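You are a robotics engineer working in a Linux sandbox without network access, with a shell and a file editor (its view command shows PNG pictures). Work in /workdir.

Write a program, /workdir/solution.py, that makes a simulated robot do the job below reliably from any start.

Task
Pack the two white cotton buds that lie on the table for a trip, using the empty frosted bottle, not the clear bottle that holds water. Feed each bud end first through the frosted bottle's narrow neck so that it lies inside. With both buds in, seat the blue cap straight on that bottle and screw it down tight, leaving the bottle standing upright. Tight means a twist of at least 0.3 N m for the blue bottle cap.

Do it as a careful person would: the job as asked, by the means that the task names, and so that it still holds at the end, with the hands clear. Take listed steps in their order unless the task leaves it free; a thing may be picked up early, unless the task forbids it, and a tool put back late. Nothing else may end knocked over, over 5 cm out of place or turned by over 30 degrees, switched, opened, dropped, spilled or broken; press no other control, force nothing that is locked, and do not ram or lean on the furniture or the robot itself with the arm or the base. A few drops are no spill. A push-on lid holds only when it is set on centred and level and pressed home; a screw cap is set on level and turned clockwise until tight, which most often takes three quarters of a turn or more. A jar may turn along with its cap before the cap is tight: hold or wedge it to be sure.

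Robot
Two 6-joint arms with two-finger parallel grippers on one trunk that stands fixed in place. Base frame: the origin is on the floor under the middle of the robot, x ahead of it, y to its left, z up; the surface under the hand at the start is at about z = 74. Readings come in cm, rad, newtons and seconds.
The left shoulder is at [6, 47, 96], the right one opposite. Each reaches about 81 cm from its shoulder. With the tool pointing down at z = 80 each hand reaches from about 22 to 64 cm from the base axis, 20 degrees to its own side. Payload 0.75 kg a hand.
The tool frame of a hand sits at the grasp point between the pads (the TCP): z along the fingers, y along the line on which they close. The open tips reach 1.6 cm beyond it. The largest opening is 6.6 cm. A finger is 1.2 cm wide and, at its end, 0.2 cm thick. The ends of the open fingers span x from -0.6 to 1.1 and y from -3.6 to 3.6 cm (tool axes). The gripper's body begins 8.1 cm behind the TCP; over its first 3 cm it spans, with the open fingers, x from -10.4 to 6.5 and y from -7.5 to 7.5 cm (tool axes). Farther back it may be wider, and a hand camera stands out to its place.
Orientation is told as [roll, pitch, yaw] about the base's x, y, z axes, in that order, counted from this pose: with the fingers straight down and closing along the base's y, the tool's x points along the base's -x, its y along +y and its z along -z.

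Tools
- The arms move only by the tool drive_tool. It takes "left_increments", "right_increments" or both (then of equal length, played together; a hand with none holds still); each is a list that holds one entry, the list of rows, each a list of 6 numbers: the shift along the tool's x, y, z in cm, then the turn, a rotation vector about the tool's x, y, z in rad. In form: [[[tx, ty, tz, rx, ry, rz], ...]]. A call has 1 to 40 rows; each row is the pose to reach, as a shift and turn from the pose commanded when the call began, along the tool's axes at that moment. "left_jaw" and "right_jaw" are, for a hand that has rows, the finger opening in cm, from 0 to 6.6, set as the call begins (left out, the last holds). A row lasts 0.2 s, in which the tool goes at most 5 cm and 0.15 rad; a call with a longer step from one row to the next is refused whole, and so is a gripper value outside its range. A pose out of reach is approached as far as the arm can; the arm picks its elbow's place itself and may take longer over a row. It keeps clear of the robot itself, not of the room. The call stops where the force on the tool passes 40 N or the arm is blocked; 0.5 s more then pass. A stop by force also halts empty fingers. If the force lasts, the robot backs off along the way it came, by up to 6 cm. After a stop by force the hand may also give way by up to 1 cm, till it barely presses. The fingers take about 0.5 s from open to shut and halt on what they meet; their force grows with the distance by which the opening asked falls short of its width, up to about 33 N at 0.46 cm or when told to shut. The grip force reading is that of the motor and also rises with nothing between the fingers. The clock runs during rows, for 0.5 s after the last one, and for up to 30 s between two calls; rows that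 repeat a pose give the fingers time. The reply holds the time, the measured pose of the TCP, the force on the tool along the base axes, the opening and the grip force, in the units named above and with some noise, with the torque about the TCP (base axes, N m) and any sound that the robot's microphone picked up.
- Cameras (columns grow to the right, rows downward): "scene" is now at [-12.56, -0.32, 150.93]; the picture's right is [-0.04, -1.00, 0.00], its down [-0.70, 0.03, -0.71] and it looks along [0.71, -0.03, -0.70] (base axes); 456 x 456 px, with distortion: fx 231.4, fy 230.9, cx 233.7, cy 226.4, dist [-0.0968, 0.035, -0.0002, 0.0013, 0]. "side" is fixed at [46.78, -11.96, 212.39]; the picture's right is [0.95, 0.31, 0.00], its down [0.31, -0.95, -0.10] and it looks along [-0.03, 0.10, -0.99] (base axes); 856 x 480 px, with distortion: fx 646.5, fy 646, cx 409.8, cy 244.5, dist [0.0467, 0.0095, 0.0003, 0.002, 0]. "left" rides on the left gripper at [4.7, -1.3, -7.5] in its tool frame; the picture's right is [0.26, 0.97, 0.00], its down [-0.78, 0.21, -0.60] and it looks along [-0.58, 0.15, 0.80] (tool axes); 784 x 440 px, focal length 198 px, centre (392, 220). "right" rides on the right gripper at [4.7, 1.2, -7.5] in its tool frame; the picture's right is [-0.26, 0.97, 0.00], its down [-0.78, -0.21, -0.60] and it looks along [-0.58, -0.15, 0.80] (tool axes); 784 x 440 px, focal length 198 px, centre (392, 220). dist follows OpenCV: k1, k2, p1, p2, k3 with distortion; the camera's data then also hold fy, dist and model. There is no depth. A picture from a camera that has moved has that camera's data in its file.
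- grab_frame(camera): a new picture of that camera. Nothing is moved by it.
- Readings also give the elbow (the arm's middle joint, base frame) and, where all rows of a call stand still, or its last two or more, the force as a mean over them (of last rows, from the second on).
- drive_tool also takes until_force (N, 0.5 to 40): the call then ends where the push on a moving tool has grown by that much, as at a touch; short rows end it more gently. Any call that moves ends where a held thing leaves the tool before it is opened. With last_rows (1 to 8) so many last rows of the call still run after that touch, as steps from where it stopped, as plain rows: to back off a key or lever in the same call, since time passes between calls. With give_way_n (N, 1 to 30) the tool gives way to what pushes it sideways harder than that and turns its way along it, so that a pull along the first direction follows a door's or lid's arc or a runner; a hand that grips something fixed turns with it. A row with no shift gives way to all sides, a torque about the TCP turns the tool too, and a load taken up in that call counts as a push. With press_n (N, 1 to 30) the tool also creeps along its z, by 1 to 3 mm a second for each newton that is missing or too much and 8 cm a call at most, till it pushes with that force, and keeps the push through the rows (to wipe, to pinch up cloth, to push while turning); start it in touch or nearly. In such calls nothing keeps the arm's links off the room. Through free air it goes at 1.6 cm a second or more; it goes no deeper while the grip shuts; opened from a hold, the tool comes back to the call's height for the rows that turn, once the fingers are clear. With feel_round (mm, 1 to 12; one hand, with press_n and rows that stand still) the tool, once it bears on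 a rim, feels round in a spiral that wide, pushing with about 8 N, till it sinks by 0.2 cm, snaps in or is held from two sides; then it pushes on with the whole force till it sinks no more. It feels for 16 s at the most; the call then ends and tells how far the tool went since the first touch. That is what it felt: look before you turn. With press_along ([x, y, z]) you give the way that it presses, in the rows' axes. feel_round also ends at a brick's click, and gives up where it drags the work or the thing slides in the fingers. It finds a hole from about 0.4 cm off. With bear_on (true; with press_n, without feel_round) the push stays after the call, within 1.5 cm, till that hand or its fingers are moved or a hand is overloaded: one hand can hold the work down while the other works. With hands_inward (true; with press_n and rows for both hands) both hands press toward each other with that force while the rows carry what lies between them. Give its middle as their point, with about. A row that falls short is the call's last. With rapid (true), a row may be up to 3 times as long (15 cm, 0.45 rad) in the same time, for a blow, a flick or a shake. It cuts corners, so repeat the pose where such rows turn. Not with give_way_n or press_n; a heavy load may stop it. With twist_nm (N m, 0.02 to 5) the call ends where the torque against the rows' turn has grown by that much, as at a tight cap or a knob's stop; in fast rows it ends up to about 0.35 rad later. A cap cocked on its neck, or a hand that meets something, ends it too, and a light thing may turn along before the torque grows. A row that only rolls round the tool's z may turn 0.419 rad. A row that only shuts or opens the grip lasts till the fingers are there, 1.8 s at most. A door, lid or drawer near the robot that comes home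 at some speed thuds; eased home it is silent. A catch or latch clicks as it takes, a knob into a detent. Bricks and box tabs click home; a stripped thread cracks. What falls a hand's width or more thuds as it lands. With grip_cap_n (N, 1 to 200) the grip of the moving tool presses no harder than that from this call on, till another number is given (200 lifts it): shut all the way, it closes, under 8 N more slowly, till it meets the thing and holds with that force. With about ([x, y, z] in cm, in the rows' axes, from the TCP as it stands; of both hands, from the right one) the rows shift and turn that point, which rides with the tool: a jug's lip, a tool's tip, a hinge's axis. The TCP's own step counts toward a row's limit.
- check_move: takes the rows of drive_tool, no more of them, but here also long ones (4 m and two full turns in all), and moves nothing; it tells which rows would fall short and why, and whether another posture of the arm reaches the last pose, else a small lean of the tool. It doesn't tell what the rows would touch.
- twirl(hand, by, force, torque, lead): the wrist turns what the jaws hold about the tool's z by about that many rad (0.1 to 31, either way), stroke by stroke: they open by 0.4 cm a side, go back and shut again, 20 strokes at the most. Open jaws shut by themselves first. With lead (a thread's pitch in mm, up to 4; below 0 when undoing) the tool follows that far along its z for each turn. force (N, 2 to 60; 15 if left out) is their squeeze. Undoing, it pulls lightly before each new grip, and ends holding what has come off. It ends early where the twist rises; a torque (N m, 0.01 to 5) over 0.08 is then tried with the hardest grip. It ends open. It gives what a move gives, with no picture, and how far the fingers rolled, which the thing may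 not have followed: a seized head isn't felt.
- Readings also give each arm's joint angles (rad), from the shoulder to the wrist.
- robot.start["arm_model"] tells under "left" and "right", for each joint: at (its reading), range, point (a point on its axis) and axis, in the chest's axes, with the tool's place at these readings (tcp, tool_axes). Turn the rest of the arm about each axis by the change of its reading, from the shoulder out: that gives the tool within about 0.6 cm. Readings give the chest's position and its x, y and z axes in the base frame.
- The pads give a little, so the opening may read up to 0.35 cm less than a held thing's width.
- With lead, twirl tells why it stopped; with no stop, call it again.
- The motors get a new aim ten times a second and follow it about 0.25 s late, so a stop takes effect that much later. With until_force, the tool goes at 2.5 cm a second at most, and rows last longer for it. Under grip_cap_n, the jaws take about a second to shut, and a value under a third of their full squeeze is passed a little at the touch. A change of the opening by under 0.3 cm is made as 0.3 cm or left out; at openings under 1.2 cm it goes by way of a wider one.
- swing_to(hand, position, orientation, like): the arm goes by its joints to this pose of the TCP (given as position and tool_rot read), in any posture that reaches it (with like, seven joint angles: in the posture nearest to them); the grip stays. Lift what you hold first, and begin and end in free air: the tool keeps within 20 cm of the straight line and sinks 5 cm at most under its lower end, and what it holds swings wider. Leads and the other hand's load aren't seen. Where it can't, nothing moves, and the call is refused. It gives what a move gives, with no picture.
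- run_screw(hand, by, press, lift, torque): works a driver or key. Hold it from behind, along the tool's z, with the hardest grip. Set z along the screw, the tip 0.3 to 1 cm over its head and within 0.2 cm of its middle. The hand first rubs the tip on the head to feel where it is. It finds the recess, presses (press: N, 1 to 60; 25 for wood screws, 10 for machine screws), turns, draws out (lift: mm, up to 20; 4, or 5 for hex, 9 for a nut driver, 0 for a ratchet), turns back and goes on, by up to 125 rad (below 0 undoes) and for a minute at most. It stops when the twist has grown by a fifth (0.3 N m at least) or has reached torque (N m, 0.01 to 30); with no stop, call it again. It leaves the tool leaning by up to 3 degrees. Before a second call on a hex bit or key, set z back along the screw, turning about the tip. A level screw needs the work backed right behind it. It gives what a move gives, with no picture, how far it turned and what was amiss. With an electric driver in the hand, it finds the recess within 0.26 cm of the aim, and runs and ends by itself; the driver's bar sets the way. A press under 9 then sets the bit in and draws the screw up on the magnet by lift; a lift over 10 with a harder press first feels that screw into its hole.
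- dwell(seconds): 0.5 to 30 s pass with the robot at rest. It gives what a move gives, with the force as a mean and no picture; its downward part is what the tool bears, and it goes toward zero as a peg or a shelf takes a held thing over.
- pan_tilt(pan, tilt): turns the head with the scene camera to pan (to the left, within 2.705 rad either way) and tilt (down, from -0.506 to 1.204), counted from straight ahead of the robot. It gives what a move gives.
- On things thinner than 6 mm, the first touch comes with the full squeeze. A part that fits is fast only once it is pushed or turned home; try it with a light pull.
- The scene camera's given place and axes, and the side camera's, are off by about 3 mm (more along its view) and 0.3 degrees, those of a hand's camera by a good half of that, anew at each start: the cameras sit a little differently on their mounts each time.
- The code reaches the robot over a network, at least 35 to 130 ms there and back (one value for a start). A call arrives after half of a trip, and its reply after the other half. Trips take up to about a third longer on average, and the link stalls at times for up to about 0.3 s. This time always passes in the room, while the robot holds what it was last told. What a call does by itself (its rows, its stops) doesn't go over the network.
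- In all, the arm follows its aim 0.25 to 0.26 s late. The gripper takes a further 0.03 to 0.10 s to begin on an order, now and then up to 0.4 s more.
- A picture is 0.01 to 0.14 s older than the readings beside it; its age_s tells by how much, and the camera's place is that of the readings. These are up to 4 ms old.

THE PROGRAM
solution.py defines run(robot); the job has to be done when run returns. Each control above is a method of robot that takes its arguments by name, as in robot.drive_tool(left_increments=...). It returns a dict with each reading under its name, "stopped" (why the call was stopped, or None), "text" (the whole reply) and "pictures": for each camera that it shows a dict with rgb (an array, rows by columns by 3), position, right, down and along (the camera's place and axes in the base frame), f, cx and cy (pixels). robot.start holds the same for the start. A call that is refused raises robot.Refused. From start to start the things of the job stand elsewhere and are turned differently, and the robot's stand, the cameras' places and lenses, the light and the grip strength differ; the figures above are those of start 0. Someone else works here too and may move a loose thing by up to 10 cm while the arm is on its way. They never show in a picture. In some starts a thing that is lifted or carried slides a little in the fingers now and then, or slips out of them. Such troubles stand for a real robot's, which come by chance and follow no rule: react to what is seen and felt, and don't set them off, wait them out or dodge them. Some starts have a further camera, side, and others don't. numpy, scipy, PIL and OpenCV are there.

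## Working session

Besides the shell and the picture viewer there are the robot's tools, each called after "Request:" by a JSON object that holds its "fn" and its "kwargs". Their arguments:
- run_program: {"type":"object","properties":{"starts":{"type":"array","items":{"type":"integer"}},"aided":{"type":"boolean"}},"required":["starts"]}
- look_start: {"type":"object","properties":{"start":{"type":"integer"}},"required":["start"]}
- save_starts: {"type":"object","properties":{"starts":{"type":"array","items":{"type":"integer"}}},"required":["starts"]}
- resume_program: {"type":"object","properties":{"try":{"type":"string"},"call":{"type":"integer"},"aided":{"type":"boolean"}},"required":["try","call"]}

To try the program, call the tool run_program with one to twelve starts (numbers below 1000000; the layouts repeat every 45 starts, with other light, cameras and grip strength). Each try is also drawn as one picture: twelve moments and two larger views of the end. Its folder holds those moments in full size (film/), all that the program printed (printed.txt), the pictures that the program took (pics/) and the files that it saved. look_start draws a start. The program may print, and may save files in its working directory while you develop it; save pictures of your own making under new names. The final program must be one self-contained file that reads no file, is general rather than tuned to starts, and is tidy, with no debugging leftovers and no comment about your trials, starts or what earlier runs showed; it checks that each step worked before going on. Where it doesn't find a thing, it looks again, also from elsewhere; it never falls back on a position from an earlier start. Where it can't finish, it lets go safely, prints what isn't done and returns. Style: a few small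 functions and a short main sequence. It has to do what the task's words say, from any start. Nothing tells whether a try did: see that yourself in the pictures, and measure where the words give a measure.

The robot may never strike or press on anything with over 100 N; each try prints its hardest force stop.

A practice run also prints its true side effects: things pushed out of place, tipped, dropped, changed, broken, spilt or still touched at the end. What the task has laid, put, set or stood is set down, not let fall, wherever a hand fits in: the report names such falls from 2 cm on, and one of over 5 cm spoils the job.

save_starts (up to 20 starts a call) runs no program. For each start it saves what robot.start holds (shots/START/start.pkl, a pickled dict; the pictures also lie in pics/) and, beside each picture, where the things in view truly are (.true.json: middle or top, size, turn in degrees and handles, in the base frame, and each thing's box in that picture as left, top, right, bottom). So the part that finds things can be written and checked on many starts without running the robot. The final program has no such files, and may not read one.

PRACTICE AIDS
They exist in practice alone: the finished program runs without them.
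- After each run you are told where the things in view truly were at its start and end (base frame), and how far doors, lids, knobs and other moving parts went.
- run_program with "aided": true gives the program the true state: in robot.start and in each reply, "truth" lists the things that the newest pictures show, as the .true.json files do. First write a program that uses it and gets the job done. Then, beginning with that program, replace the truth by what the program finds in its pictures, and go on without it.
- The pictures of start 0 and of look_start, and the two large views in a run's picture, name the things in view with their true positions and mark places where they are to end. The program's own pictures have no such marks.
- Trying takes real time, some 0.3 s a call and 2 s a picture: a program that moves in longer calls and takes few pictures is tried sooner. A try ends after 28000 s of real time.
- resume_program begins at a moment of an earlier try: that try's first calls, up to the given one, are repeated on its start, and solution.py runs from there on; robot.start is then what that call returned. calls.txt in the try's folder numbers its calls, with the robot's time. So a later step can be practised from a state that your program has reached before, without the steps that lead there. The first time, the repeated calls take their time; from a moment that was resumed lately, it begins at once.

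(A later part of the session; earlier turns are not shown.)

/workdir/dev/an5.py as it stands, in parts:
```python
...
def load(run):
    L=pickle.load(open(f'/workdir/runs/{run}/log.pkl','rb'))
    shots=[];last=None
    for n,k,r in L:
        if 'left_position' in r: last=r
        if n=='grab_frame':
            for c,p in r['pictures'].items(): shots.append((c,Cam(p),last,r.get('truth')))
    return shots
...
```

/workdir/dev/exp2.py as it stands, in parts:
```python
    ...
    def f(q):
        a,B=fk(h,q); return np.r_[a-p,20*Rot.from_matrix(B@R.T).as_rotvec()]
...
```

View /tmp/a.png

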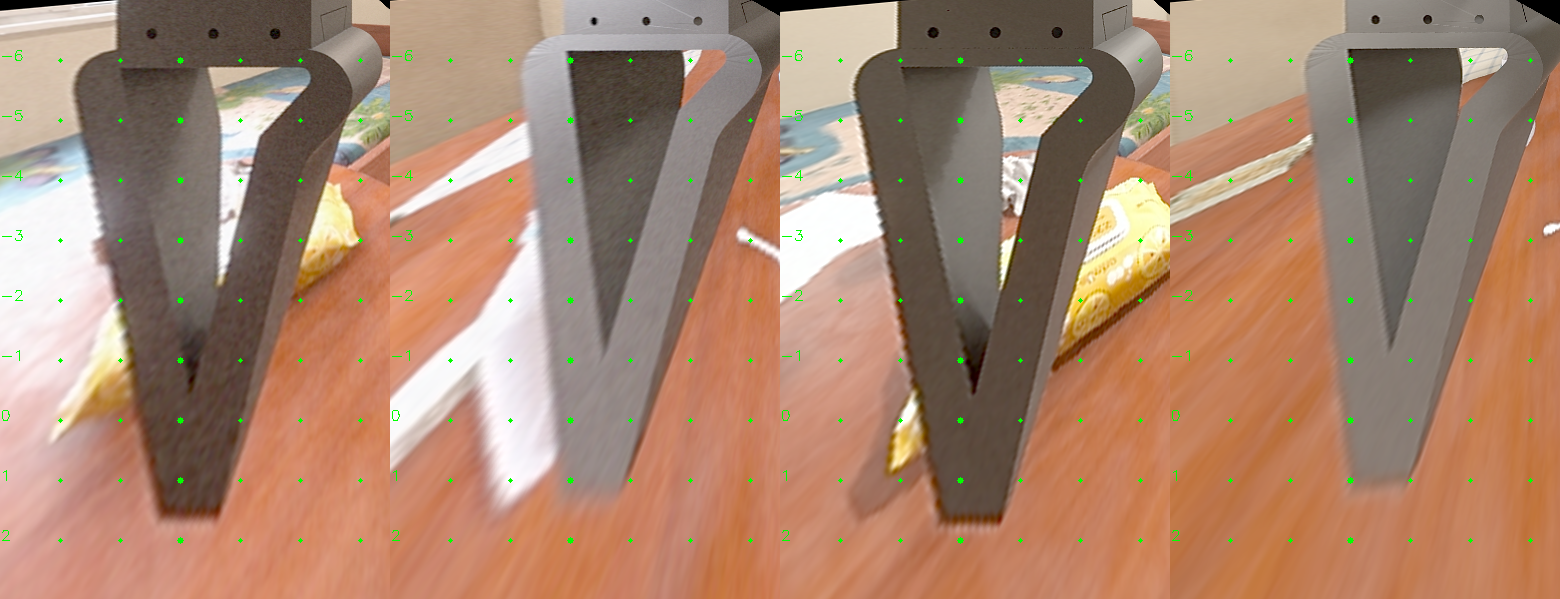

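```bash
mkdir -p /workdir/dev/parts && cd /workdir/dev/parts && cat > p1.py <<'E'
"""Pack two cotton buds into the frosted bottle and screw its blue cap down tight.

The arms' readings are off by several degrees, so each arm first calibrates itself by
matching its camera's pictures of the table to the head camera's. All poses below are
4x4 matrices in that common frame. Lengths are in cm, angles in rad.
"""
import copy
import itertools

import cv2
import numpy as np
from scipy import ndimage
from scipy.optimize import least_squares
from scipy.spatial.transform import Rotation

TABLE = 74.0
AREA = (20, 76, -44, 48)                # the part of the table that is searched: x, x, y, y
UP = np.array([0.0, 0.0, 1.0])
DOWN = np.diag([-1.0, 1.0, -1.0])       # the tool's axes with the fingers straight down
TIP = 1.6                               # how far the fingertips reach beyond the TCP
PAD = 0.22                              # the middle of the fingertips along the tool's x

# Round things, as (height, radius) along their outline.
BOTTLE = [(0, 2.7), (0.5, 3.0), (10.8, 3.0), (12.2, 2.65), (14.4, 1.58), (14.55, 1.78),
          (14.85, 1.78), (14.9, 1.52), (16.3, 1.52)]
RING = [(14.55, 1.78), (14.85, 1.78)]
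CAP = [(0, 1.8), (1.6, 1.8)]
RIM, CAP_HEIGHT = BOTTLE[-1][0], CAP[-1][0]
BUD_LENGTH, BUD_AXIS = 7.4, 0.23


class Trouble(Exception):
    """A step could not be done."""


# ---------------------------------------------------------------- poses and pictures

def turn(vector):
    return Rotation.from_rotvec(vector).as_matrix()


def turn_of(matrix):
    return Rotation.from_matrix(matrix[:3, :3]).as_rotvec()


def pose(position=(0, 0, 0), axes=np.eye(3)):
    result = np.eye(4)
    result[:3, :3], result[:3, 3] = axes, position
    return result


def aim(position, yaw, pitch=0.0, spin=0.0):
    """A tool pose: fingers down, then raised by pitch toward yaw, then spun about themselves."""
    return pose(position, turn(yaw * UP) @ turn([0, -pitch, 0]) @ DOWN @ turn(spin * UP))


def shifted(frame, by):
    return pose(by) @ frame


def carry(frame, points):
    return np.asarray(points, float) @ frame[:3, :3].T + frame[:3, 3]


def between(start, end, part):
    swing = turn(part * turn_of(end @ np.linalg.inv(start)))
    return pose(start[:3, 3] + part * (end[:3, 3] - start[:3, 3]), swing @ start[:3, :3])


def gap(start, end):
    """The distance and the angle between two poses."""
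    return length(end[:3, 3] - start[:3, 3]), length(turn_of(end @ np.linalg.inv(start)))


def length(vector):
    return np.linalg.norm(vector, axis=-1)


def heading(angle):
    return np.stack([np.cos(angle), np.sin(angle), 0 * angle], -1)


def bearing(vector):
    return np.arctan2(vector[..., 1], vector[..., 0])


def blur(image, sigma):
    return cv2.GaussianBlur(image, (0, 0), sigma)


def table_grid(step, area=AREA, height=0.0):
    x, y = np.meshgrid(np.arange(area[0], area[1], step), np.arange(area[2], area[3], step), indexing="ij")
    return np.stack([x, y, np.full_like(x, TABLE + height)], -1)


class View:
    """A picture with its camera's pose and the colour measures that the finders use."""

    def __init__(self, picture):
        axes = np.array([picture["right"], picture["down"], picture["along"]], float).T
        self.pose = pose(picture["position"], Rotation.from_matrix(axes).as_matrix())
        self.focal = np.array([picture["f"], picture.get("fy", picture["f"])], float)
        self.centre = np.array([picture["cx"], picture["cy"]], float)
        self.lens = np.array(picture.get("dist", np.zeros(5)), float)
        self.rgb = np.asarray(picture["rgb"])[..., :3]
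        red, green, blue = np.moveaxis(self.rgb.astype(np.float32), -1, 0)
        soft_red, soft_green, soft_blue = (blur(c, 0.8) for c in (red, green, blue))
        wood = (soft_red > 1.45 * soft_green) & (soft_red > 1.6 * soft_blue) & (soft_red > 45)
        level = np.median(red[wood]) if wood.any() else 140.0
        self.wood = wood.astype(np.float32)
        self.grain = np.log(green + 0.3 * red + 10)
        self.white = (0.35 * green + 0.65 * blue - 0.28 * red) / level
        self.pale = (green + blue + 6) / (2 * red + 20)
        self.blue = (0.5 * (green + blue) - red) / (0.5 * (green + blue) + 30)
        self.open = np.ones_like(red)

    @property
    def eye(self):
        return self.pose[:3, 3]

    def moved(self, change):
        """The same picture with the camera shifted and turned about itself."""
        other = copy.copy(self)
        other.pose = pose(self.eye + change[:3], turn(change[3:]) @ self.pose[:3, :3])
        return other

    def project(self, points):
        local = (np.asarray(points, float) - self.eye) @ self.pose[:3, :3]
        x, y = np.moveaxis(local[..., :2] / np.maximum(local[..., 2:], 1e-2), -1, 0)
        if self.lens.any():
            k1, k2, p1, p2, k3 = self.lens
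            r2 = np.minimum(x * x + y * y, 4)
            k = 1 + r2 * (k1 + r2 * (k2 + r2 * k3))
            x, y = (x * k + 2 * p1 * x * y + p2 * (r2 + 2 * x * x),
                    y * k + 2 * p2 * x * y + p1 * (r2 + 2 * y * y))
        return np.clip(np.stack([x, y], -1) * self.focal + self.centre - 0.5, -3e3, 3e3)

    def sample(self, image, points):
        return lookup(image, self.project(points))

    def pixel_size(self, point):
        return length(point - self.eye) / self.focal[0]

    def hide(self, points):
        """Mark what the hull of these points covers as not to be looked at."""
        cv2.fillConvexPoly(self.open, cv2.convexHull(np.round(self.project(points)).astype(np.int32)), 0)


def lookup(image, pixels):
    """The image's values at any array of pixel places; zero outside it."""
    flat = pixels.reshape(-1, 2).astype(np.float32)
    rows = np.resize(flat, (-(-len(flat) // 1024), 1024, 2))
    return cv2.remap(image, rows, None, cv2.INTER_LINEAR).ravel()[:len(flat)].reshape(pixels.shape[:-1])


E
cat > p2.py <<'E'
# ---------------------------------------------------------------- the arms

UPPER_ARM, FOREARM, HAND = np.array([5.955, 0, 30.0]), 30.0, 19.98
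WRIST_TO_TOOL = np.array([[0.0, 0, 1], [0, 1, 0], [-1, 0, 0]])
JOINT_LOW = np.array([-2.9, -1.7, 0.45, -2.9, -1.75, -2.93])
JOINT_HIGH = np.array([2.9, 1.18, 2.95, 2.9, 2.1, 2.93])
# A finger as slices: (z, least x, most x, thickness).
FINGER = [(1.7, -0.45, 0.9, 0.35), (-4.3, -1.7, 2.3, 1.4), (-5.7, -1.9, 3.0, 1.8), (-7.0, -1.9, 2.6, 2.2)]


def finger_points(opening, side):
    return np.array([[x, side * (opening / 2 + y), z] for z, low, high, thick in FINGER
                     for x in (low, high) for y in (-0.05, thick)])


class Link:
    """The robot with its latest readings."""

    def __init__(self, robot):
        self.robot, self.readings = robot, robot.start

    def call(self, name, **arguments):
        try:
            self.readings = getattr(self.robot, name)(**arguments)
        except self.robot.Refused as refusal:
            raise Trouble(f"{name} was refused: {refusal}") from None
        return self.readings

    def picture(self, camera):
        return View(self.robot.grab_frame(camera=camera)["pictures"][camera])


class Arm:
    """One arm: its kinematics, its calibration, and moves that allow for sag and friction."""

    def __init__(self, link, name):
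        self.link, self.name = link, name
        self.side = 1 if name == "right" else -1
        start = link.robot.start
        self.shoulder = np.add(start["arm_model"][name]["point"][1], start["chest position"])
        self.error = np.zeros(15)       # joint offsets, base shift, camera shift, camera turn
        self.command = self.read_pose()
        self.jaw = self.opening

    def reading(self, key):
        return self.link.readings[f"{self.name}_{key}"]

    @property
    def opening(self):
        return self.reading("gripper_width")

    @property
    def joints(self):
        return np.delete(self.reading("joint angles"), 2)

    def read_pose(self):
        return pose(self.reading("position"), Rotation.from_euler("xyz", self.reading("tool_rot")).as_matrix() @ DOWN)

    def chain(self, q):
        """The elbow, the wrist and the tool's pose of the ideal arm."""
        upper = turn(self.side * q[0] * UP) @ turn([0, q[1], 0])
        fore = upper @ turn([0, q[2] - np.pi / 2, 0])
        hand = fore @ turn([self.side * q[3], 0, 0]) @ turn([0, q[4], 0]) @ turn([self.side * q[5], 0, 0])
        elbow = self.shoulder + upper @ UPPER_ARM
        wrist = elbow + FOREARM * fore[:, 0]
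        return elbow, wrist, pose(wrist + HAND * hand[:, 0], hand @ WRIST_TO_TOOL)

    def ideal_joints(self, tool):
        """The joint angles at which the ideal arm comes nearest to a pose."""
        wrist = tool[:3, 3] - HAND * tool[:3, 2] - self.shoulder
        reach, upper = length(wrist), length(UPPER_ARM)
        lift = np.arctan2(wrist[2], length(wrist[:2]))
        at_shoulder, at_wrist = (np.arccos(np.clip((reach ** 2 + a * a - b * b) / (2 * reach * a), -1, 1))
                                 for a, b in ((upper, FOREARM), (FOREARM, upper)))
        lean, dip = np.arctan2(UPPER_ARM[2], UPPER_ARM[0]) - lift - at_shoulder, at_wrist - lift
        hand = (turn(bearing(wrist) * UP) @ turn([0, dip, 0])).T @ tool[:3, :3] @ WRIST_TO_TOOL.T
        sign = 1 if hand[2, 0] <= 0 else -1
        roll = np.arctan2(sign * hand[1, 0], -sign * hand[2, 0])
        rest = turn([-roll, 0, 0]) @ hand
        return np.array([self.side * bearing(wrist), lean, dip - lean + np.pi / 2, self.side * roll,
                         np.arctan2(-rest[2, 0], rest[0, 0]), self.side * np.arctan2(-rest[1, 2], rest[1, 1])])

    def correction(self, q, error=None):
        """What turns a pose as it is read into the true one."""
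        error = self.error if error is None else error
        return pose(error[6:9]) @ self.chain(q + error[:6])[2] @ np.linalg.inv(self.chain(q)[2])

    def camera_pose(self, read, q, error=None):
        error = self.error if error is None else error
        return self.correction(q, error) @ read @ pose(error[9:12], turn(error[12:]))

    @property
    def pose(self):
        return self.correction(self.joints) @ self.read_pose()

    def solve(self, goal):
        """The joint readings that put the tool truly at the goal."""
        return self.ideal_joints(shifted(goal, -self.error[6:9])) - self.error[:6]

    def reaches(self, goal):
        q = self.solve(goal)
        return bool(np.all(q > JOINT_LOW) and np.all(q < JOINT_HIGH))

    def toward(self, point):
        return bearing(point - self.shoulder)

    def distance(self, point):
        return length((point - self.shoulder)[..., :2])

    def slack(self, q):
        """How far each joint sags from its command, and how far friction holds it back."""
        elbow, wrist, tool = self.chain(q)
        e, w, t = (np.array([elbow, wrist, tool[:3, 3]]) - self.shoulder) @ heading(self.side * q[0]) / 100
        sag = [0, -7 * e - 35 * w - 11 * t, -22 * (w - e) - 1.5 * (t - e), 0, -10 * (t - w), 0]
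        return np.array(sag) / 1000, np.array([2.5, 8 + 21 * t, 6.5, 2.5, 4, 3.5]) / 1000

    def drive(self, commands, jaw=None, **options):
        """Play a list of commanded poses."""
        back = np.linalg.inv(self.command)
        options[f"{self.name}_increments"] = [[[float(v) for v in (*step[:3, 3], *turn_of(step))]
                                               for step in (back @ c for c in commands)]]
        if jaw is not None:
            self.jaw = options[f"{self.name}_jaw"] = float(jaw)
        reply = self.link.call("drive_tool", **options)
        self.command = commands[-1]
        if reply["stopped"] or "press_n" in options:
            self.resync()
        return reply

    def resync(self):
        """Estimate the commanded pose after the robot has changed it by itself."""
        self.command = self.chain(self.joints + self.slack(self.joints)[0])[2]

    def grip(self, jaw, rows=5, **options):
        self.drive([self.command] * rows, jaw, **options)
        return self.opening

    def swing(self, goal):
        """Go by the joints, through free air."""
        q = self.solve(goal)
        sag, friction = self.slack(q)
        q = q + sag + friction * np.clip((q - self.joints) / 0.02, -1, 1)
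        command = self.chain(q)[2]
        angles = Rotation.from_matrix(command[:3, :3] @ DOWN).as_euler("xyz")
        reply = self.link.call("swing_to", hand=self.name, position=command[:3, 3].tolist(),
                               orientation=angles.tolist(), like=np.insert(q, 2, 0).tolist())
        self.command = command
        if reply["stopped"]:
            self.resync()
            raise Trouble(f"the {self.name} arm was stopped: {reply['stopped']}")

    def line(self, goal, step=1.5, jaw=None, rest=2):
        """Go in a straight line, step cm a row; tells whether the move ran to its end."""
        start = self.pose
        far, angle = gap(start, goal)
        count = int(max(2, np.ceil(far / step), np.ceil(angle / 0.07)))
        before, commands = self.solve(start), []
        drag = np.clip((self.ideal_joints(self.command) - before - self.slack(before)[0])
                       / self.slack(before)[1], -1, 1)
        for part in np.arange(1, count + 1) / count:
            q = self.solve(between(start, goal, part))
            sag, friction = self.slack(q)
            drag = np.clip(drag + (q - before) / 0.002, -1, 1)
            commands.append(self.chain(q + sag + friction * drag)[2])
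            before = q
        commands += commands[-1:] * rest
        return all(not self.drive(commands[i:i + 40], jaw)["stopped"] for i in range(0, len(commands), 40))

    def settle(self, goal, within=0.08, tries=6):
        """Close in on a pose nearby, winding each joint through its friction first."""
        for _ in range(tries):
            far, angle = gap(self.pose, goal)
            if far < within and angle < 0.012:
                break
            now = self.solve(self.pose)
            need = self.solve(goal) - now
            sag, friction = self.slack(now)
            way = np.sign(need) * (abs(need) > within * np.array([0.006, 0.006, 0.01, 0.02, 0.02, 0.04]))
            pull = (self.ideal_joints(self.command) - self.ideal_joints(self.read_pose()) - sag) * way
            change = need * abs(way) + way * np.maximum(0, 0.8 * friction - pull)
            target = self.chain(self.ideal_joints(self.command) + np.clip(change, -0.06, 0.06))[2]
            self.drive([between(self.command, target, 0.5)] + [target] * 3)
        return gap(self.pose, goal)[0]

    def go(self, goal, step=1.5, jaw=None, within=0.08):
        self.line(goal, step, jaw)
        return self.settle(goal, within)

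    def look(self):
        """A picture from the hand's camera, with its true pose and the fingers masked."""
        self.link.call("dwell", seconds=0.5)
        view = self.link.picture(self.name)
        view.read, view.joints, view.tool = view.pose, self.joints, self.pose
        view.pose = self.camera_pose(view.read, view.joints)
        for side in (1, -1):
            points = carry(view.tool, finger_points(self.opening, side))
            for i in range(0, len(points) - 4, 4):
                view.hide(points[i:i + 8])
        return view

    def polar(self, azimuth, radius, height, pitch=0.0, spin=0.0, skew=0.0):
        """A pose given from the arm's own shoulder; the same numbers suit both arms."""
        place = self.shoulder + radius * heading(self.side * azimuth)
        return aim([*place[:2], TABLE + height], self.side * (azimuth + skew), pitch, self.side * spin)

    def park(self):
        self.swing(self.polar(0.0, 28, 38))


E
cat > p3.py <<'E'
# ---------------------------------------------------------------- calibration by the table's grain

def texture(view, grid, step, fine, wide):
    """The table's grain from above, band-passed and of even contrast, and where it is seen."""
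    pixels, rays = view.project(grid), grid - view.eye
    seen = lookup(cv2.erode(view.wood * view.open, np.ones((5, 5), np.uint8), borderValue=0), pixels) > 0.99
    seen = (seen & (length(rays[..., :2]) < -1.5 * rays[..., 2])).astype(np.float32)

    def mean(image, size):
        return blur(image * seen, size / step) / (blur(seen, size / step) + 1e-4)

    grain = lookup(view.grain, pixels)
    band = mean(grain, fine) - mean(grain, wide)
    return band * seen / np.sqrt(mean(band * band, 2 * wide) + 1e-5), seen * (blur(seen, fine / step) > 0.9)


def rough_match(view, reference, step=0.4, margin=16):
    """The change of a camera's pose that roughly lays its picture on the reference."""
    grid, height, trials = table_grid(step), view.eye[2] - TABLE, []
    known, known_seen = (np.pad(a, margin) for a in texture(reference, grid, step, 0.45, 2.0))
    for yaw, (x, y) in itertools.product(np.arange(-4, 5) * 0.04, [(0, 0), (.07, 0), (-.07, 0), (0, .07), (0, -.07)]):
        change = np.array([height * y, -height * x, 0, x, y, yaw])
        band, seen = texture(view.moved(change), grid, step, 0.45, 2.0)
        overlap = cv2.matchTemplate(known_seen, seen, cv2.TM_CCORR).clip(0)
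        score = cv2.matchTemplate(known * known_seen, band * seen, cv2.TM_CCORR) / np.sqrt(overlap + 200)
        change[:2] += (np.array(np.unravel_index(score.argmax(), score.shape)) - margin) * step
        trials.append((score.max(), change))
    return max(trials, key=lambda trial: trial[0])[1]


def grain_equations(views, step, fine, wide):
    """Normal equations for the pose changes that make all pictures agree on the grain."""
    grid = table_grid(step)
    bands, weights = map(np.array, zip(*(texture(v, grid, step, fine, wide) for v in views)))
    misfit = (bands - (bands * weights).sum(0) / (weights.sum(0) + 1e-6)) ** 2 * weights
    weights = weights / (1 + np.array([blur(m, wide / step) for m in misfit]) / 0.2)
    total = weights.sum(0) + 1e-6
    common = (bands * weights).sum(0) / total
    used = ndimage.binary_erosion((weights > 0).sum(0) >= 2)
    slope = np.stack(np.gradient(common, step), -1)[used]
    normal, right, weighted, agreement = np.zeros((6 * len(views),) * 2), [], [], []
    for i, (view, band, weight) in enumerate(zip(views, bands[:, used], weights[:, used])):
        rays = grid[used] - view.eye
        shift = np.c_[slope, -(slope * rays[:, :2]).sum(1) / rays[:, 2]]
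        jacobian = np.c_[shift, np.cross(rays, shift)]
        weighted.append(jacobian * weight[:, None])
        normal[6 * i:6 * i + 6, 6 * i:6 * i + 6] = jacobian.T @ weighted[-1]
        right.append(weighted[-1].T @ (band - common[used]))
        others = (common[used] * total[used] - band * weight) / (total[used] - weight + 1e-6) * (weight > 0)
        agreement.append(band @ others / (length(band * (weight > 0)) * length(others) + 1e-6))
    weighted, scale = np.hstack(weighted), (step / fine) ** 2 / 3.6
    return scale * (normal - weighted.T @ (weighted / total[used, None])), scale * np.concatenate(right), agreement


def align(reference, views):
    """The views at their true poses, reference first, with each one's spread and agreement."""
    changes = np.array([np.zeros(6)] + [rough_match(v, reference) for v in views])
    spread = np.array([[0.003, 0.003, 0.3, 0.005, 0.005, 1e-4]] + [[3, 3, 3, 0.2, 0.2, 0.2]] * len(views))
    prior, views = np.diag(spread.ravel() ** -2), [reference] + views
    for level in [(0.4, 0.6, 2.5)] * 7 + [(0.4, 0.4, 1.6)] * 7 + [(0.25, 0.25, 1.0)] * 8:
        normal, right, agreement = grain_equations([v.moved(c) for v, c in zip(views, changes)], *level)
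        changes += np.linalg.solve(normal + prior, right - prior @ changes.ravel()).reshape(-1, 6)
    spread = np.sqrt(np.diag(np.linalg.inv(normal + prior))).reshape(-1, 6)
    return [v.moved(c) for v, c in zip(views, changes)], spread, np.array(agreement)


def fit_errors(arm, views, spread):
    """Set the arm's errors so that they explain the cameras' true poses; gives the misfit in cm."""
    usual = np.r_[np.radians([1, 0.5, 0.4, 3, 3, 3.5]), 1, 1, 0.6, [0.18] * 3, [0.004] * 3]
    spread = np.hypot(spread, [0.03] * 3 + [0.001] * 3)

    def misfit(error):
        poses = [arm.camera_pose(v.read, v.joints, error) for v in views]
        return np.array([[*(p[:3, 3] - v.eye), *turn_of(p @ np.linalg.inv(v.pose))] for p, v in zip(poses, views)])

    for loss in ("linear", "soft_l1"):
        arm.error = least_squares(lambda e: np.r_[(misfit(e) / spread).ravel(), e / usual], arm.error,
                                  x_scale=usual, loss=loss, f_scale=2.5).x
    return np.median(length(misfit(arm.error)[:, :3]))


E
cat > p4.py <<'E'
# ---------------------------------------------------------------- finding things

def outline(shape, eye):
    """The points of an upright round thing that lie on its outline from eye, and their normals."""
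    knots, radii = np.array(shape, float).T
    heights = np.union1d(knots, np.arange(knots[0], knots[-1], 0.4))
    radii = np.interp(heights, knots, radii)
    normals = np.tile(heading(np.linspace(0, 2 * np.pi, 90, endpoint=False)), (len(heights), 1, 1))
    points = normals * radii[:, None, None] + heights[:, None, None] * UP
    rays = points - eye
    passing = eye[:2] + rays[..., None, :2] * ((heights - eye[2]) / (rays[..., 2:] - 1e-9))[..., None]
    depth = (radii - length(passing)).max(-1)
    on_it = (depth < 0.004) | ((depth < 0.05) & (depth <= np.roll(depth, 1, 1)) & (depth <= np.roll(depth, -1, 1)))
    return points[on_it], normals[on_it]


def outline_scores(view, image, shape, places, full):
    """How well the image shows the shape's outline, for each place where it may stand."""
    rays = view.eye - places
    rings, scores = np.round(np.log(length(rays[:, :2]) + 8) / 0.05), np.zeros(len(places))
    for ring in np.unique(rings):
        chosen = rings == ring
        eye = np.array([length(rays[chosen, :2]).mean(), 0, rays[chosen, 2].mean()])
        points, normals = outline(shape, eye)
        few = np.linspace(0, len(points) - 1, 70).astype(int)
        turns = turn(bearing(rays[chosen])[:, None] * UP)
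        width = max(0.55, 1.6 * length(eye) / view.focal[0])
        inner, outer = (view.project(places[chosen, None] + (points + w * normals)[few] @ turns.transpose(0, 2, 1))
                        for w in (-width, width))
        seen = lookup(view.open, inner) * lookup(view.open, outer)
        contrast = np.clip((lookup(image, inner) - lookup(image, outer)) / full, -1, 1)
        scores[chosen] = (contrast * seen).sum(1) / np.maximum(seen.sum(1), 0.6 * len(few))
    return scores


def edges(view, image, shape, frame, reach, least):
    """Where the image falls off along the normals of the shape's outline, within reach cm."""
    points, normals = outline(shape, carry(np.linalg.inv(frame), view.eye))
    middle = view.project(carry(frame, points))
    along = view.project(carry(frame, points + 0.02 * np.cross(UP, normals))) - middle
    across = along[:, ::-1] * [1, -1] / length(along)[:, None]
    across *= np.sign(((view.project(carry(frame, points + 0.02 * normals)) - middle) * across).sum(1))[:, None]
    span = max(3.0, reach / view.pixel_size(frame[:3, 3] + points.mean(0)))
    offsets = np.arange(-span - 2, span + 2, 0.25)
    pixels = middle[:, None] + offsets[:, None] * across[:, None]
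    profile = ndimage.gaussian_filter1d(lookup(image, pixels), 3, axis=1)
    fall = (profile[:, :-12] - profile[:, 12:]) * (ndimage.minimum_filter1d(lookup(view.open, pixels), 13)[:, 6:-6] > 0.99)
    best, strength = fall.argmax(1), fall.max(1)
    peak = np.clip(fall - 0.7 * strength[:, None], 0, None) * (abs(np.arange(fall.shape[1]) - best[:, None]) < 10)
    offset = peak @ offsets[6:-6] / (peak.sum(1) + 1e-9)
    good = (strength > least) & (best > 1) & (best < fall.shape[1] - 2)
    return points[good], (middle + offset[:, None] * across)[good], across[good], len(points)


def fit_outline(views, colour, shape, frame, free, least, reaches=(0.9, 0.4, 0.2)):
    """Fit a round thing's pose to its edges; free lists which of its shifts and turns may change.

    Gives the pose and the share of the outline that was found where it should be."""
    def changed(values):
        change = np.zeros(6)
        change[free] = values[:-1]
        return frame @ pose(change[:3], turn(change[3:] / 10))

    def misfit(values, found):
        return np.concatenate([((view.project(carry(changed(values), points)) - pixels) * across).sum(1) + values[-1]
                               for view, (points, pixels, across, _) in zip(views, found)])

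    for reach in reaches:
        found = [edges(view, getattr(view, colour), shape, frame, reach, least) for view in views]
        if sum(len(f[0]) for f in found) < 8:
            return frame, 0.0
        values = np.zeros(len(free) + 1)
        for scale in (2.0, 0.6):
            values = least_squares(lambda v: np.r_[misfit(v, found), 0.3 * v[:-1], 2 * v[-1]], values,
                                   loss="cauchy", f_scale=scale).x
        share = (abs(misfit(values, found)) < 1.0).sum() / sum(f[3] for f in found)
        frame = changed(values)
    return frame, share


def peaks(scores, size, least, most):
    """The indices of the highest local maxima of an array, best first."""
    tops = np.argwhere((scores == ndimage.maximum_filter(scores, size)) & (scores > least))
    return sorted(map(tuple, tops), key=lambda index: -scores[index])[:most]


def around(point, radius):
    return AREA if point is None else (point[0] - radius, point[0] + radius, point[1] - radius, point[1] + radius)


def find_round(view, colour, shape, area, full, least):
    """Places on the table where the shape's outline shows, with their scores, best first."""
    grid = table_grid(0.6, area)
    scores = outline_scores(view, getattr(view, colour), shape, grid.reshape(-1, 3), full).reshape(grid.shape[:2])
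    return [(grid[index], scores[index]) for index in peaks(scores, 7, least, 3)]


def find_bottle(view, near=None, radius=13):
    """Where the frosted bottle stands, or None. Its size and its milky wall tell it from the others."""
    for place, _ in find_round(view, "pale", BOTTLE, around(near, radius), 0.25, 0.5):
        frame, share = fit_outline([view], "pale", BOTTLE, pose(place), [0, 1], 0.1)
        wall = carry(frame, [[x, y, z] for x in (-1, 1) for y in (-1, 1) for z in range(1, 12)])
        seen = view.sample(view.open, wall) > 0.99
        if share > 0.4 and seen.any() and np.percentile(view.sample(view.pale, wall)[seen], 20) > 0.5:
            return frame[:3, 3]
    return None


def find_cap(view, near=None, radius=13):
    """Where the blue cap lies, or None."""
    for place, _ in find_round(view, "blue", CAP, around(near, radius), 0.7, 0.4):
        frame, share = fit_outline([view], "blue", CAP, pose(place), [0, 1], 0.2)
        top = carry(frame, [[x, y, CAP_HEIGHT] for x in (-0.7, 0, 0.7) for y in (-0.7, 0, 0.7)])
        if share > 0.4 and np.median(view.sample(view.blue, top)) > 0.04:
            return frame[:3, 3]
    return None


def ridge_scores(image, valid, step, width, angle):
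    """How much each place looks like the middle of a bright rod of a bud's length at this angle."""
    def box(source, along, across, size):
        offsets = (np.linspace(-size / 2, size / 2, 9) + along)[:, None] * heading(angle)[:2]
        offsets = (offsets + across * heading(angle + np.pi / 2)[:2]) / step
        half = int(abs(offsets).max()) + 1
        kernel = np.zeros((2 * half + 1,) * 2, np.float32)
        np.add.at(kernel, tuple((np.round(offsets).astype(int) + half).T), 1 / 9)
        return cv2.filter2D(source, -1, kernel, borderType=cv2.BORDER_CONSTANT)

    def ridge(along, size):
        return box(image, along, 0, size) - np.maximum(*(box(image, along, w, size) for w in (-width, width)))

    body = np.min([ridge(along, 1.7) for along in (-2.55, -0.85, 0.85, 2.55)], 0)
    beyond = np.maximum(ridge(-5.4, 1.5), ridge(5.4, 1.5)).clip(0)
    beside = np.minimum(*(box(valid, 0, w, 7) for w in (-width - 0.5, width + 0.5)))
    return (body - 0.7 * beyond) * (beside > 0.55)


def trace_rod(view, middle, along, across, reach):
    """The middle and direction of a bright rod that lies near the given one, in the same plane."""
    size = view.pixel_size(middle)
    s, t = np.arange(-reach, reach, 0.05), np.arange(-1, 1.001, 0.05) * max(0.6, 3 * size)
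    for _ in range(3):
        strip = view.sample(view.white, middle + s[:, None, None] * along + t[:, None] * across)
        strip = ndimage.gaussian_filter1d(strip, 2, axis=0)
        ridge = (strip - np.maximum(strip[:, :4].mean(1), strip[:, -4:].mean(1))[:, None]).clip(0)
        strength = ridge.max(1)
        inside = np.flatnonzero(strength > 0.45 * np.median(strength[abs(s) < BUD_LENGTH / 2]))
        runs = np.split(inside, np.flatnonzero(np.diff(inside) > 8) + 1)
        run = max(runs, key=len)
        if len(run) < 20:
            break
        weight = (ridge - 0.4 * strength[:, None]).clip(0)[run]
        slope, offset = np.polyfit(s[run], weight @ t / (weight.sum(1) + 1e-9), 1, w=np.sqrt(strength[run]))
        centre = s[run[[0, -1]]].mean()
        middle = middle + centre * along + (offset + slope * centre) * across
        along, across = (along + slope * across) / np.hypot(1, slope), (across - slope * along) / np.hypot(1, slope)
    return middle, along, 0.05 * len(run)


def find_buds(view, near=None, radius=13):
    """The cotton buds on the table, clearest first, as (middle, direction)."""
    step = 0.15
    grid, angles = table_grid(step, around(near, radius + 4), BUD_AXIS), np.arange(48) * np.pi / 48
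    seen, width = view.sample(view.open, grid), max(0.7, 2.2 * view.pixel_size(grid.mean((0, 1))))
    image, wood = blur(view.sample(view.white, grid) * seen, 0.8), view.sample(view.wood, grid)
    scores = np.array([ridge_scores(image, np.maximum(wood, 0.7 - seen), step, width, a) for a in angles])
    best, buds = scores.max(0), []
    for index in peaks(best, 15, 0.05, 6):
        angle = angles[scores[:, index[0], index[1]].argmax()]
        middle, along, size = trace_rod(view, grid[index], heading(angle), heading(angle + np.pi / 2), 5.5)
        if abs(size - BUD_LENGTH) < 1.0 and all(length(middle - b[0]) > 1.5 for b in buds):
            buds.append((middle, along, best[index], size))
    return buds


E
cd /workdir/dev; cat > t_scene.py <<'E'
import pickle,json,sys,time
exec(''.join(open(f'parts/p{i}.py').read() for i in (1,2,3,4)))
np.set_printoptions(suppress=True,linewidth=220,precision=2)
for s in range(int(sys.argv[1]),int(sys.argv[2])):
    d=pickle.load(open(f'/workdir/shots/{s}/start.pkl','rb')); v=View(d['pictures']['scene']); t0=time.time()
    T=[x for c in ('scene','side','left','right') for x in json.load(open(f'/workdir/shots/{s}/pics/000_{c}.true.json'))['things']]
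    tr=lambda n:np.array([x['centre'] for x in T if x['name']==n]).reshape(-1,3)
    err=lambda n,p:None if p is None else (np.round(length(tr(n)[:,:2]-p[:2]).min(),1) if len(tr(n)) else p)
    b=find_bottle(v); t1=time.time(); c=find_cap(v); t2=time.time(); B=find_buds(v); t3=time.time()
    print(s,'bottle',err('frosted bottle',b),[(float(err('frosted bottle',p)),round(float(q),2)) for p,q in find_round(v,'pale',BOTTLE,AREA,0.25,0.4)],'cap',err('blue bottle cap',c),'buds',[(float(err('cotton bud',b[0])),round(float(b[2]),2),round(b[3],1)) for b in B], '' if s%20 else (t1-t0,t2-t1,t3-t2))
E
export OMP_NUM_THREADS=1 OPENBLAS_NUM_THREADS=1; (python3 t_scene.py 0 23 > /tmp/o1 2>&1 &  python3 t_scene.py 23 45 > /tmp/o2 2>&1; wait); cat /tmp/o1 /tmp/o2
```

```text
0 bottle 0.5 [(0.1, 0.89), (9.4, 0.59), (16.1, 0.53)] cap 0.9 buds [(1.0, 0.39, 8.0)] (0.2990448474884033, 0.13232111930847168, 7.232728004455566)
1 bottle 1.3 [(1.5, 0.98), (45.4, 0.44)] cap None buds [(0.8, 0.2, 7.9)] 
2 bottle 0.5 [(0.8, 0.93), (3.5, 0.74), (28.5, 0.46)] cap 0.2 buds [(0.1, 0.29, 7.5)] 
3 bottle 0.6 [(0.8, 0.91), (36.5, 0.56), (21.1, 0.52)] cap 0.9 buds [(0.8, 0.29, 7.5)] 
4 bottle 0.7 [(0.9, 1.0), (24.4, 0.61), (61.3, 0.58)] cap 0.5 buds [(0.3, 0.47, 7.7)] 
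5 bottle 0.6 [(0.4, 0.98), (40.3, 0.51), (42.1, 0.48)] cap 0.4 buds [(0.6, 0.3, 7.7)] 
6 bottle 1.3 [(1.4, 0.85), (24.3, 0.43)] cap 0.6 buds [(0.6, 0.42, 7.7), (0.7, 0.36, 7.5), (19.4, 0.1, 7.8)] 
7 bottle 1.2 [(1.0, 1.0), (43.4, 0.54)] cap 0.7 buds [(0.9, 0.36, 7.6)] 
8 bottle 0.5 [(0.7, 1.0), (49.2, 0.42)] cap 0.4 buds [(0.4, 0.38, 7.8), (0.3, 0.35, 7.6)] 
9 bottle 0.4 [(0.4, 1.0), (43.5, 0.51), (36.5, 0.46)] cap 0.1 buds [(0.1, 0.41, 7.9), (0.1, 0.39, 7.6)] 
10 bottle 0.7 [(0.9, 0.97), (48.7, 0.53)] cap 1.0 buds [(0.8, 0.37, 7.4), (0.9, 0.31, 7.7), (36.2, 0.06, 6.9)] 
11 bottle 0.5 [(0.6, 0.89), (42.0, 0.45), (37.6, 0.44)] cap 0.2 buds [] 
12 bottle 0.5 [(0.6, 1.0), (52.3, 0.4), (61.8, 0.4)] cap 0.5 buds [(0.3, 0.43, 7.4), (0.3, 0.42, 7.4)] 
13 bottle 0.7 [(0.5, 0.97), (38.4, 0.46), (38.6, 0.44)] cap 0.5 buds [(0.5, 0.5, 7.8), (0.5, 0.46, 7.8), (35.5, 0.13, 7.2), (32.5, 0.08, 7.3)] 
14 bottle 0.3 [(0.0, 0.96), (4.9, 0.73), (47.6, 0.47)] cap 0.5 buds [(0.6, 0.63, 7.7), (0.5, 0.45, 7.6)] 
15 bottle 0.7 [(0.9, 0.99), (4.5, 0.74), (38.8, 0.45)] cap 0.4 buds [(0.5, 0.28, 8.1), (0.5, 0.24, 7.8)] 
16 bottle 1.1 [(1.2, 0.81), (51.2, 0.42), (39.8, 0.42)] cap [ 54.21 -18.31  74.  ] buds [(0.6, 0.34, 7.7), (0.7, 0.33, 7.6)] 
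17 bottle 0.4 [(0.3, 1.0), (31.8, 0.47), (34.6, 0.41)] cap 0.8 buds [(0.7, 0.37, 7.5), (33.9, 0.08, 8.2)] 
18 bottle 0.2 [(0.4, 0.83), (52.7, 0.41), (26.6, 0.41)] cap [ 50.98 -18.14  74.  ] buds [(0.6, 0.35, 7.8)] 
19 bottle 0.2 [(0.1, 1.0), (38.4, 0.48), (43.0, 0.44)] cap [35.61 -2.28 74.  ] buds [(0.8, 0.52, 7.9), (0.6, 0.41, 7.4)] 
20 bottle 0.4 [(0.3, 0.98), (36.8, 0.5), (46.4, 0.48)] cap 0.2 buds [(0.2, 0.44, 7.4), (35.5, 0.08, 7.3)] (0.27305126190185547, 0.13295245170593262, 7.244915962219238)
21 bottle 0.4 [(0.2, 0.97), (36.6, 0.49), (43.1, 0.46)] cap 0.2 buds [(0.2, 0.3, 7.5)] 
22 bottle 1.1 [(1.6, 0.89), (22.3, 0.44)] cap 0.7 buds [(0.6, 0.4, 7.7), (0.8, 0.31, 7.6)] 
23 bottle 0.6 [(0.3, 0.99), (18.0, 0.57), (51.7, 0.46)] cap 0.1 buds [(0.2, 0.47, 7.7), (0.2, 0.43, 7.7), (20.1, 0.06, 6.7)] 
24 bottle 1.3 [(1.7, 1.0), (39.2, 0.57), (41.8, 0.53)] cap 0.7 buds [(0.6, 0.37, 7.6), (0.6, 0.22, 7.6)] 
25 bottle 0.8 [(1.3, 0.78), (58.5, 0.51), (48.7, 0.5)] cap [ 54.19 -13.42  74.  ] buds [] 
26 bottle 0.1 [(0.2, 1.0), (42.4, 0.41)] cap [35.45  2.39 74.  ] buds [(0.4, 0.57, 7.5), (0.5, 0.33, 7.6)] 
27 bottle 0.2 [(0.3, 0.98), (57.4, 0.43), (36.1, 0.42)] cap 0.1 buds [(0.2, 0.48, 7.7), (0.4, 0.26, 7.9), (38.0, 0.08, 7.2)] 
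28 bottle 0.6 [(0.4, 0.99), (9.0, 0.51), (46.6, 0.44)] cap 0.7 buds [(0.5, 0.42, 7.9)] 
29 bottle 0.6 [(0.1, 0.98)] cap 0.3 buds [(0.4, 0.38, 7.7), (0.4, 0.38, 7.8), (15.1, 0.06, 6.8), (16.2, 0.06, 6.6)] 
30 bottle 0.8 [(1.5, 0.87), (35.2, 0.54), (31.8, 0.45)] cap 0.5 buds [(0.7, 0.59, 7.5), (0.6, 0.42, 7.6)] 
31 bottle 0.7 [(0.6, 1.0), (39.5, 0.43)] cap 0.8 buds [(1.0, 0.63, 7.8), (0.8, 0.42, 7.6)] 
32 bottle 0.2 [(0.4, 0.99), (52.6, 0.57), (42.5, 0.43)] cap 0.7 buds [(0.8, 0.48, 7.8), (0.8, 0.31, 8.1)] 
33 bottle 0.6 [(0.6, 0.9), (45.7, 0.75), (36.3, 0.5)] cap 0.6 buds [(0.8, 0.44, 7.5), (0.6, 0.4, 7.6)] 
34 bottle 1.1 [(1.2, 0.92), (24.4, 0.44), (41.6, 0.41)] cap [34.65 -0.6  74.  ] buds [(0.4, 0.29, 8.2), (0.4, 0.24, 7.7)] 
35 bottle 0.6 [(0.5, 1.0), (37.5, 0.57), (50.3, 0.49)] cap 0.6 buds [] 
36 bottle 0.8 [(1.4, 0.88), (26.9, 0.6)] cap 0.3 buds [(0.3, 0.88, 7.2), (0.4, 0.47, 7.9)] 
37 bottle 0.5 [(0.6, 1.0), (0.8, 1.0), (41.9, 0.49)] cap 0.7 buds [(0.6, 0.58, 7.7), (0.6, 0.48, 7.7), (51.7, 0.09, 8.2)] 
38 bottle 0.8 [(0.8, 1.0), (35.1, 0.48), (26.5, 0.41)] cap [34.78  1.89 74.  ] buds [(0.5, 0.6, 7.5), (0.4, 0.54, 7.8)] 
39 bottle 0.6 [(0.6, 0.99), (42.6, 0.58)] cap 0.3 buds [(35.2, 0.11, 7.7)] 
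40 bottle 0.2 [(0.2, 0.98), (46.0, 0.49), (44.9, 0.45)] cap 0.7 buds [(0.7, 0.19, 8.0), (18.9, 0.13, 7.2)] (0.2678666114807129, 0.13252615928649902, 7.082982301712036)
41 bottle 0.6 [(1.0, 0.98), (35.7, 0.44), (39.9, 0.41)] cap 0.2 buds [(0.3, 0.68, 7.5), (0.4, 0.68, 7.5)] 
42 bottle 0.0 [(0.1, 1.0), (48.8, 0.42)] cap 0.1 buds [(0.5, 0.46, 7.1), (0.3, 0.36, 7.6), (24.1, 0.06, 7.0)] 
43 bottle 0.2 [(0.0, 1.0), (26.3, 0.48), (38.1, 0.46)] cap 0.4 buds [(0.5, 0.63, 7.5)] 
44 bottle 1.2 [(1.5, 1.0), (38.9, 0.44), (37.3, 0.44)] cap 0.8 buds [(0.8, 0.64, 7.9), (0.9, 0.62, 7.7)] 
```

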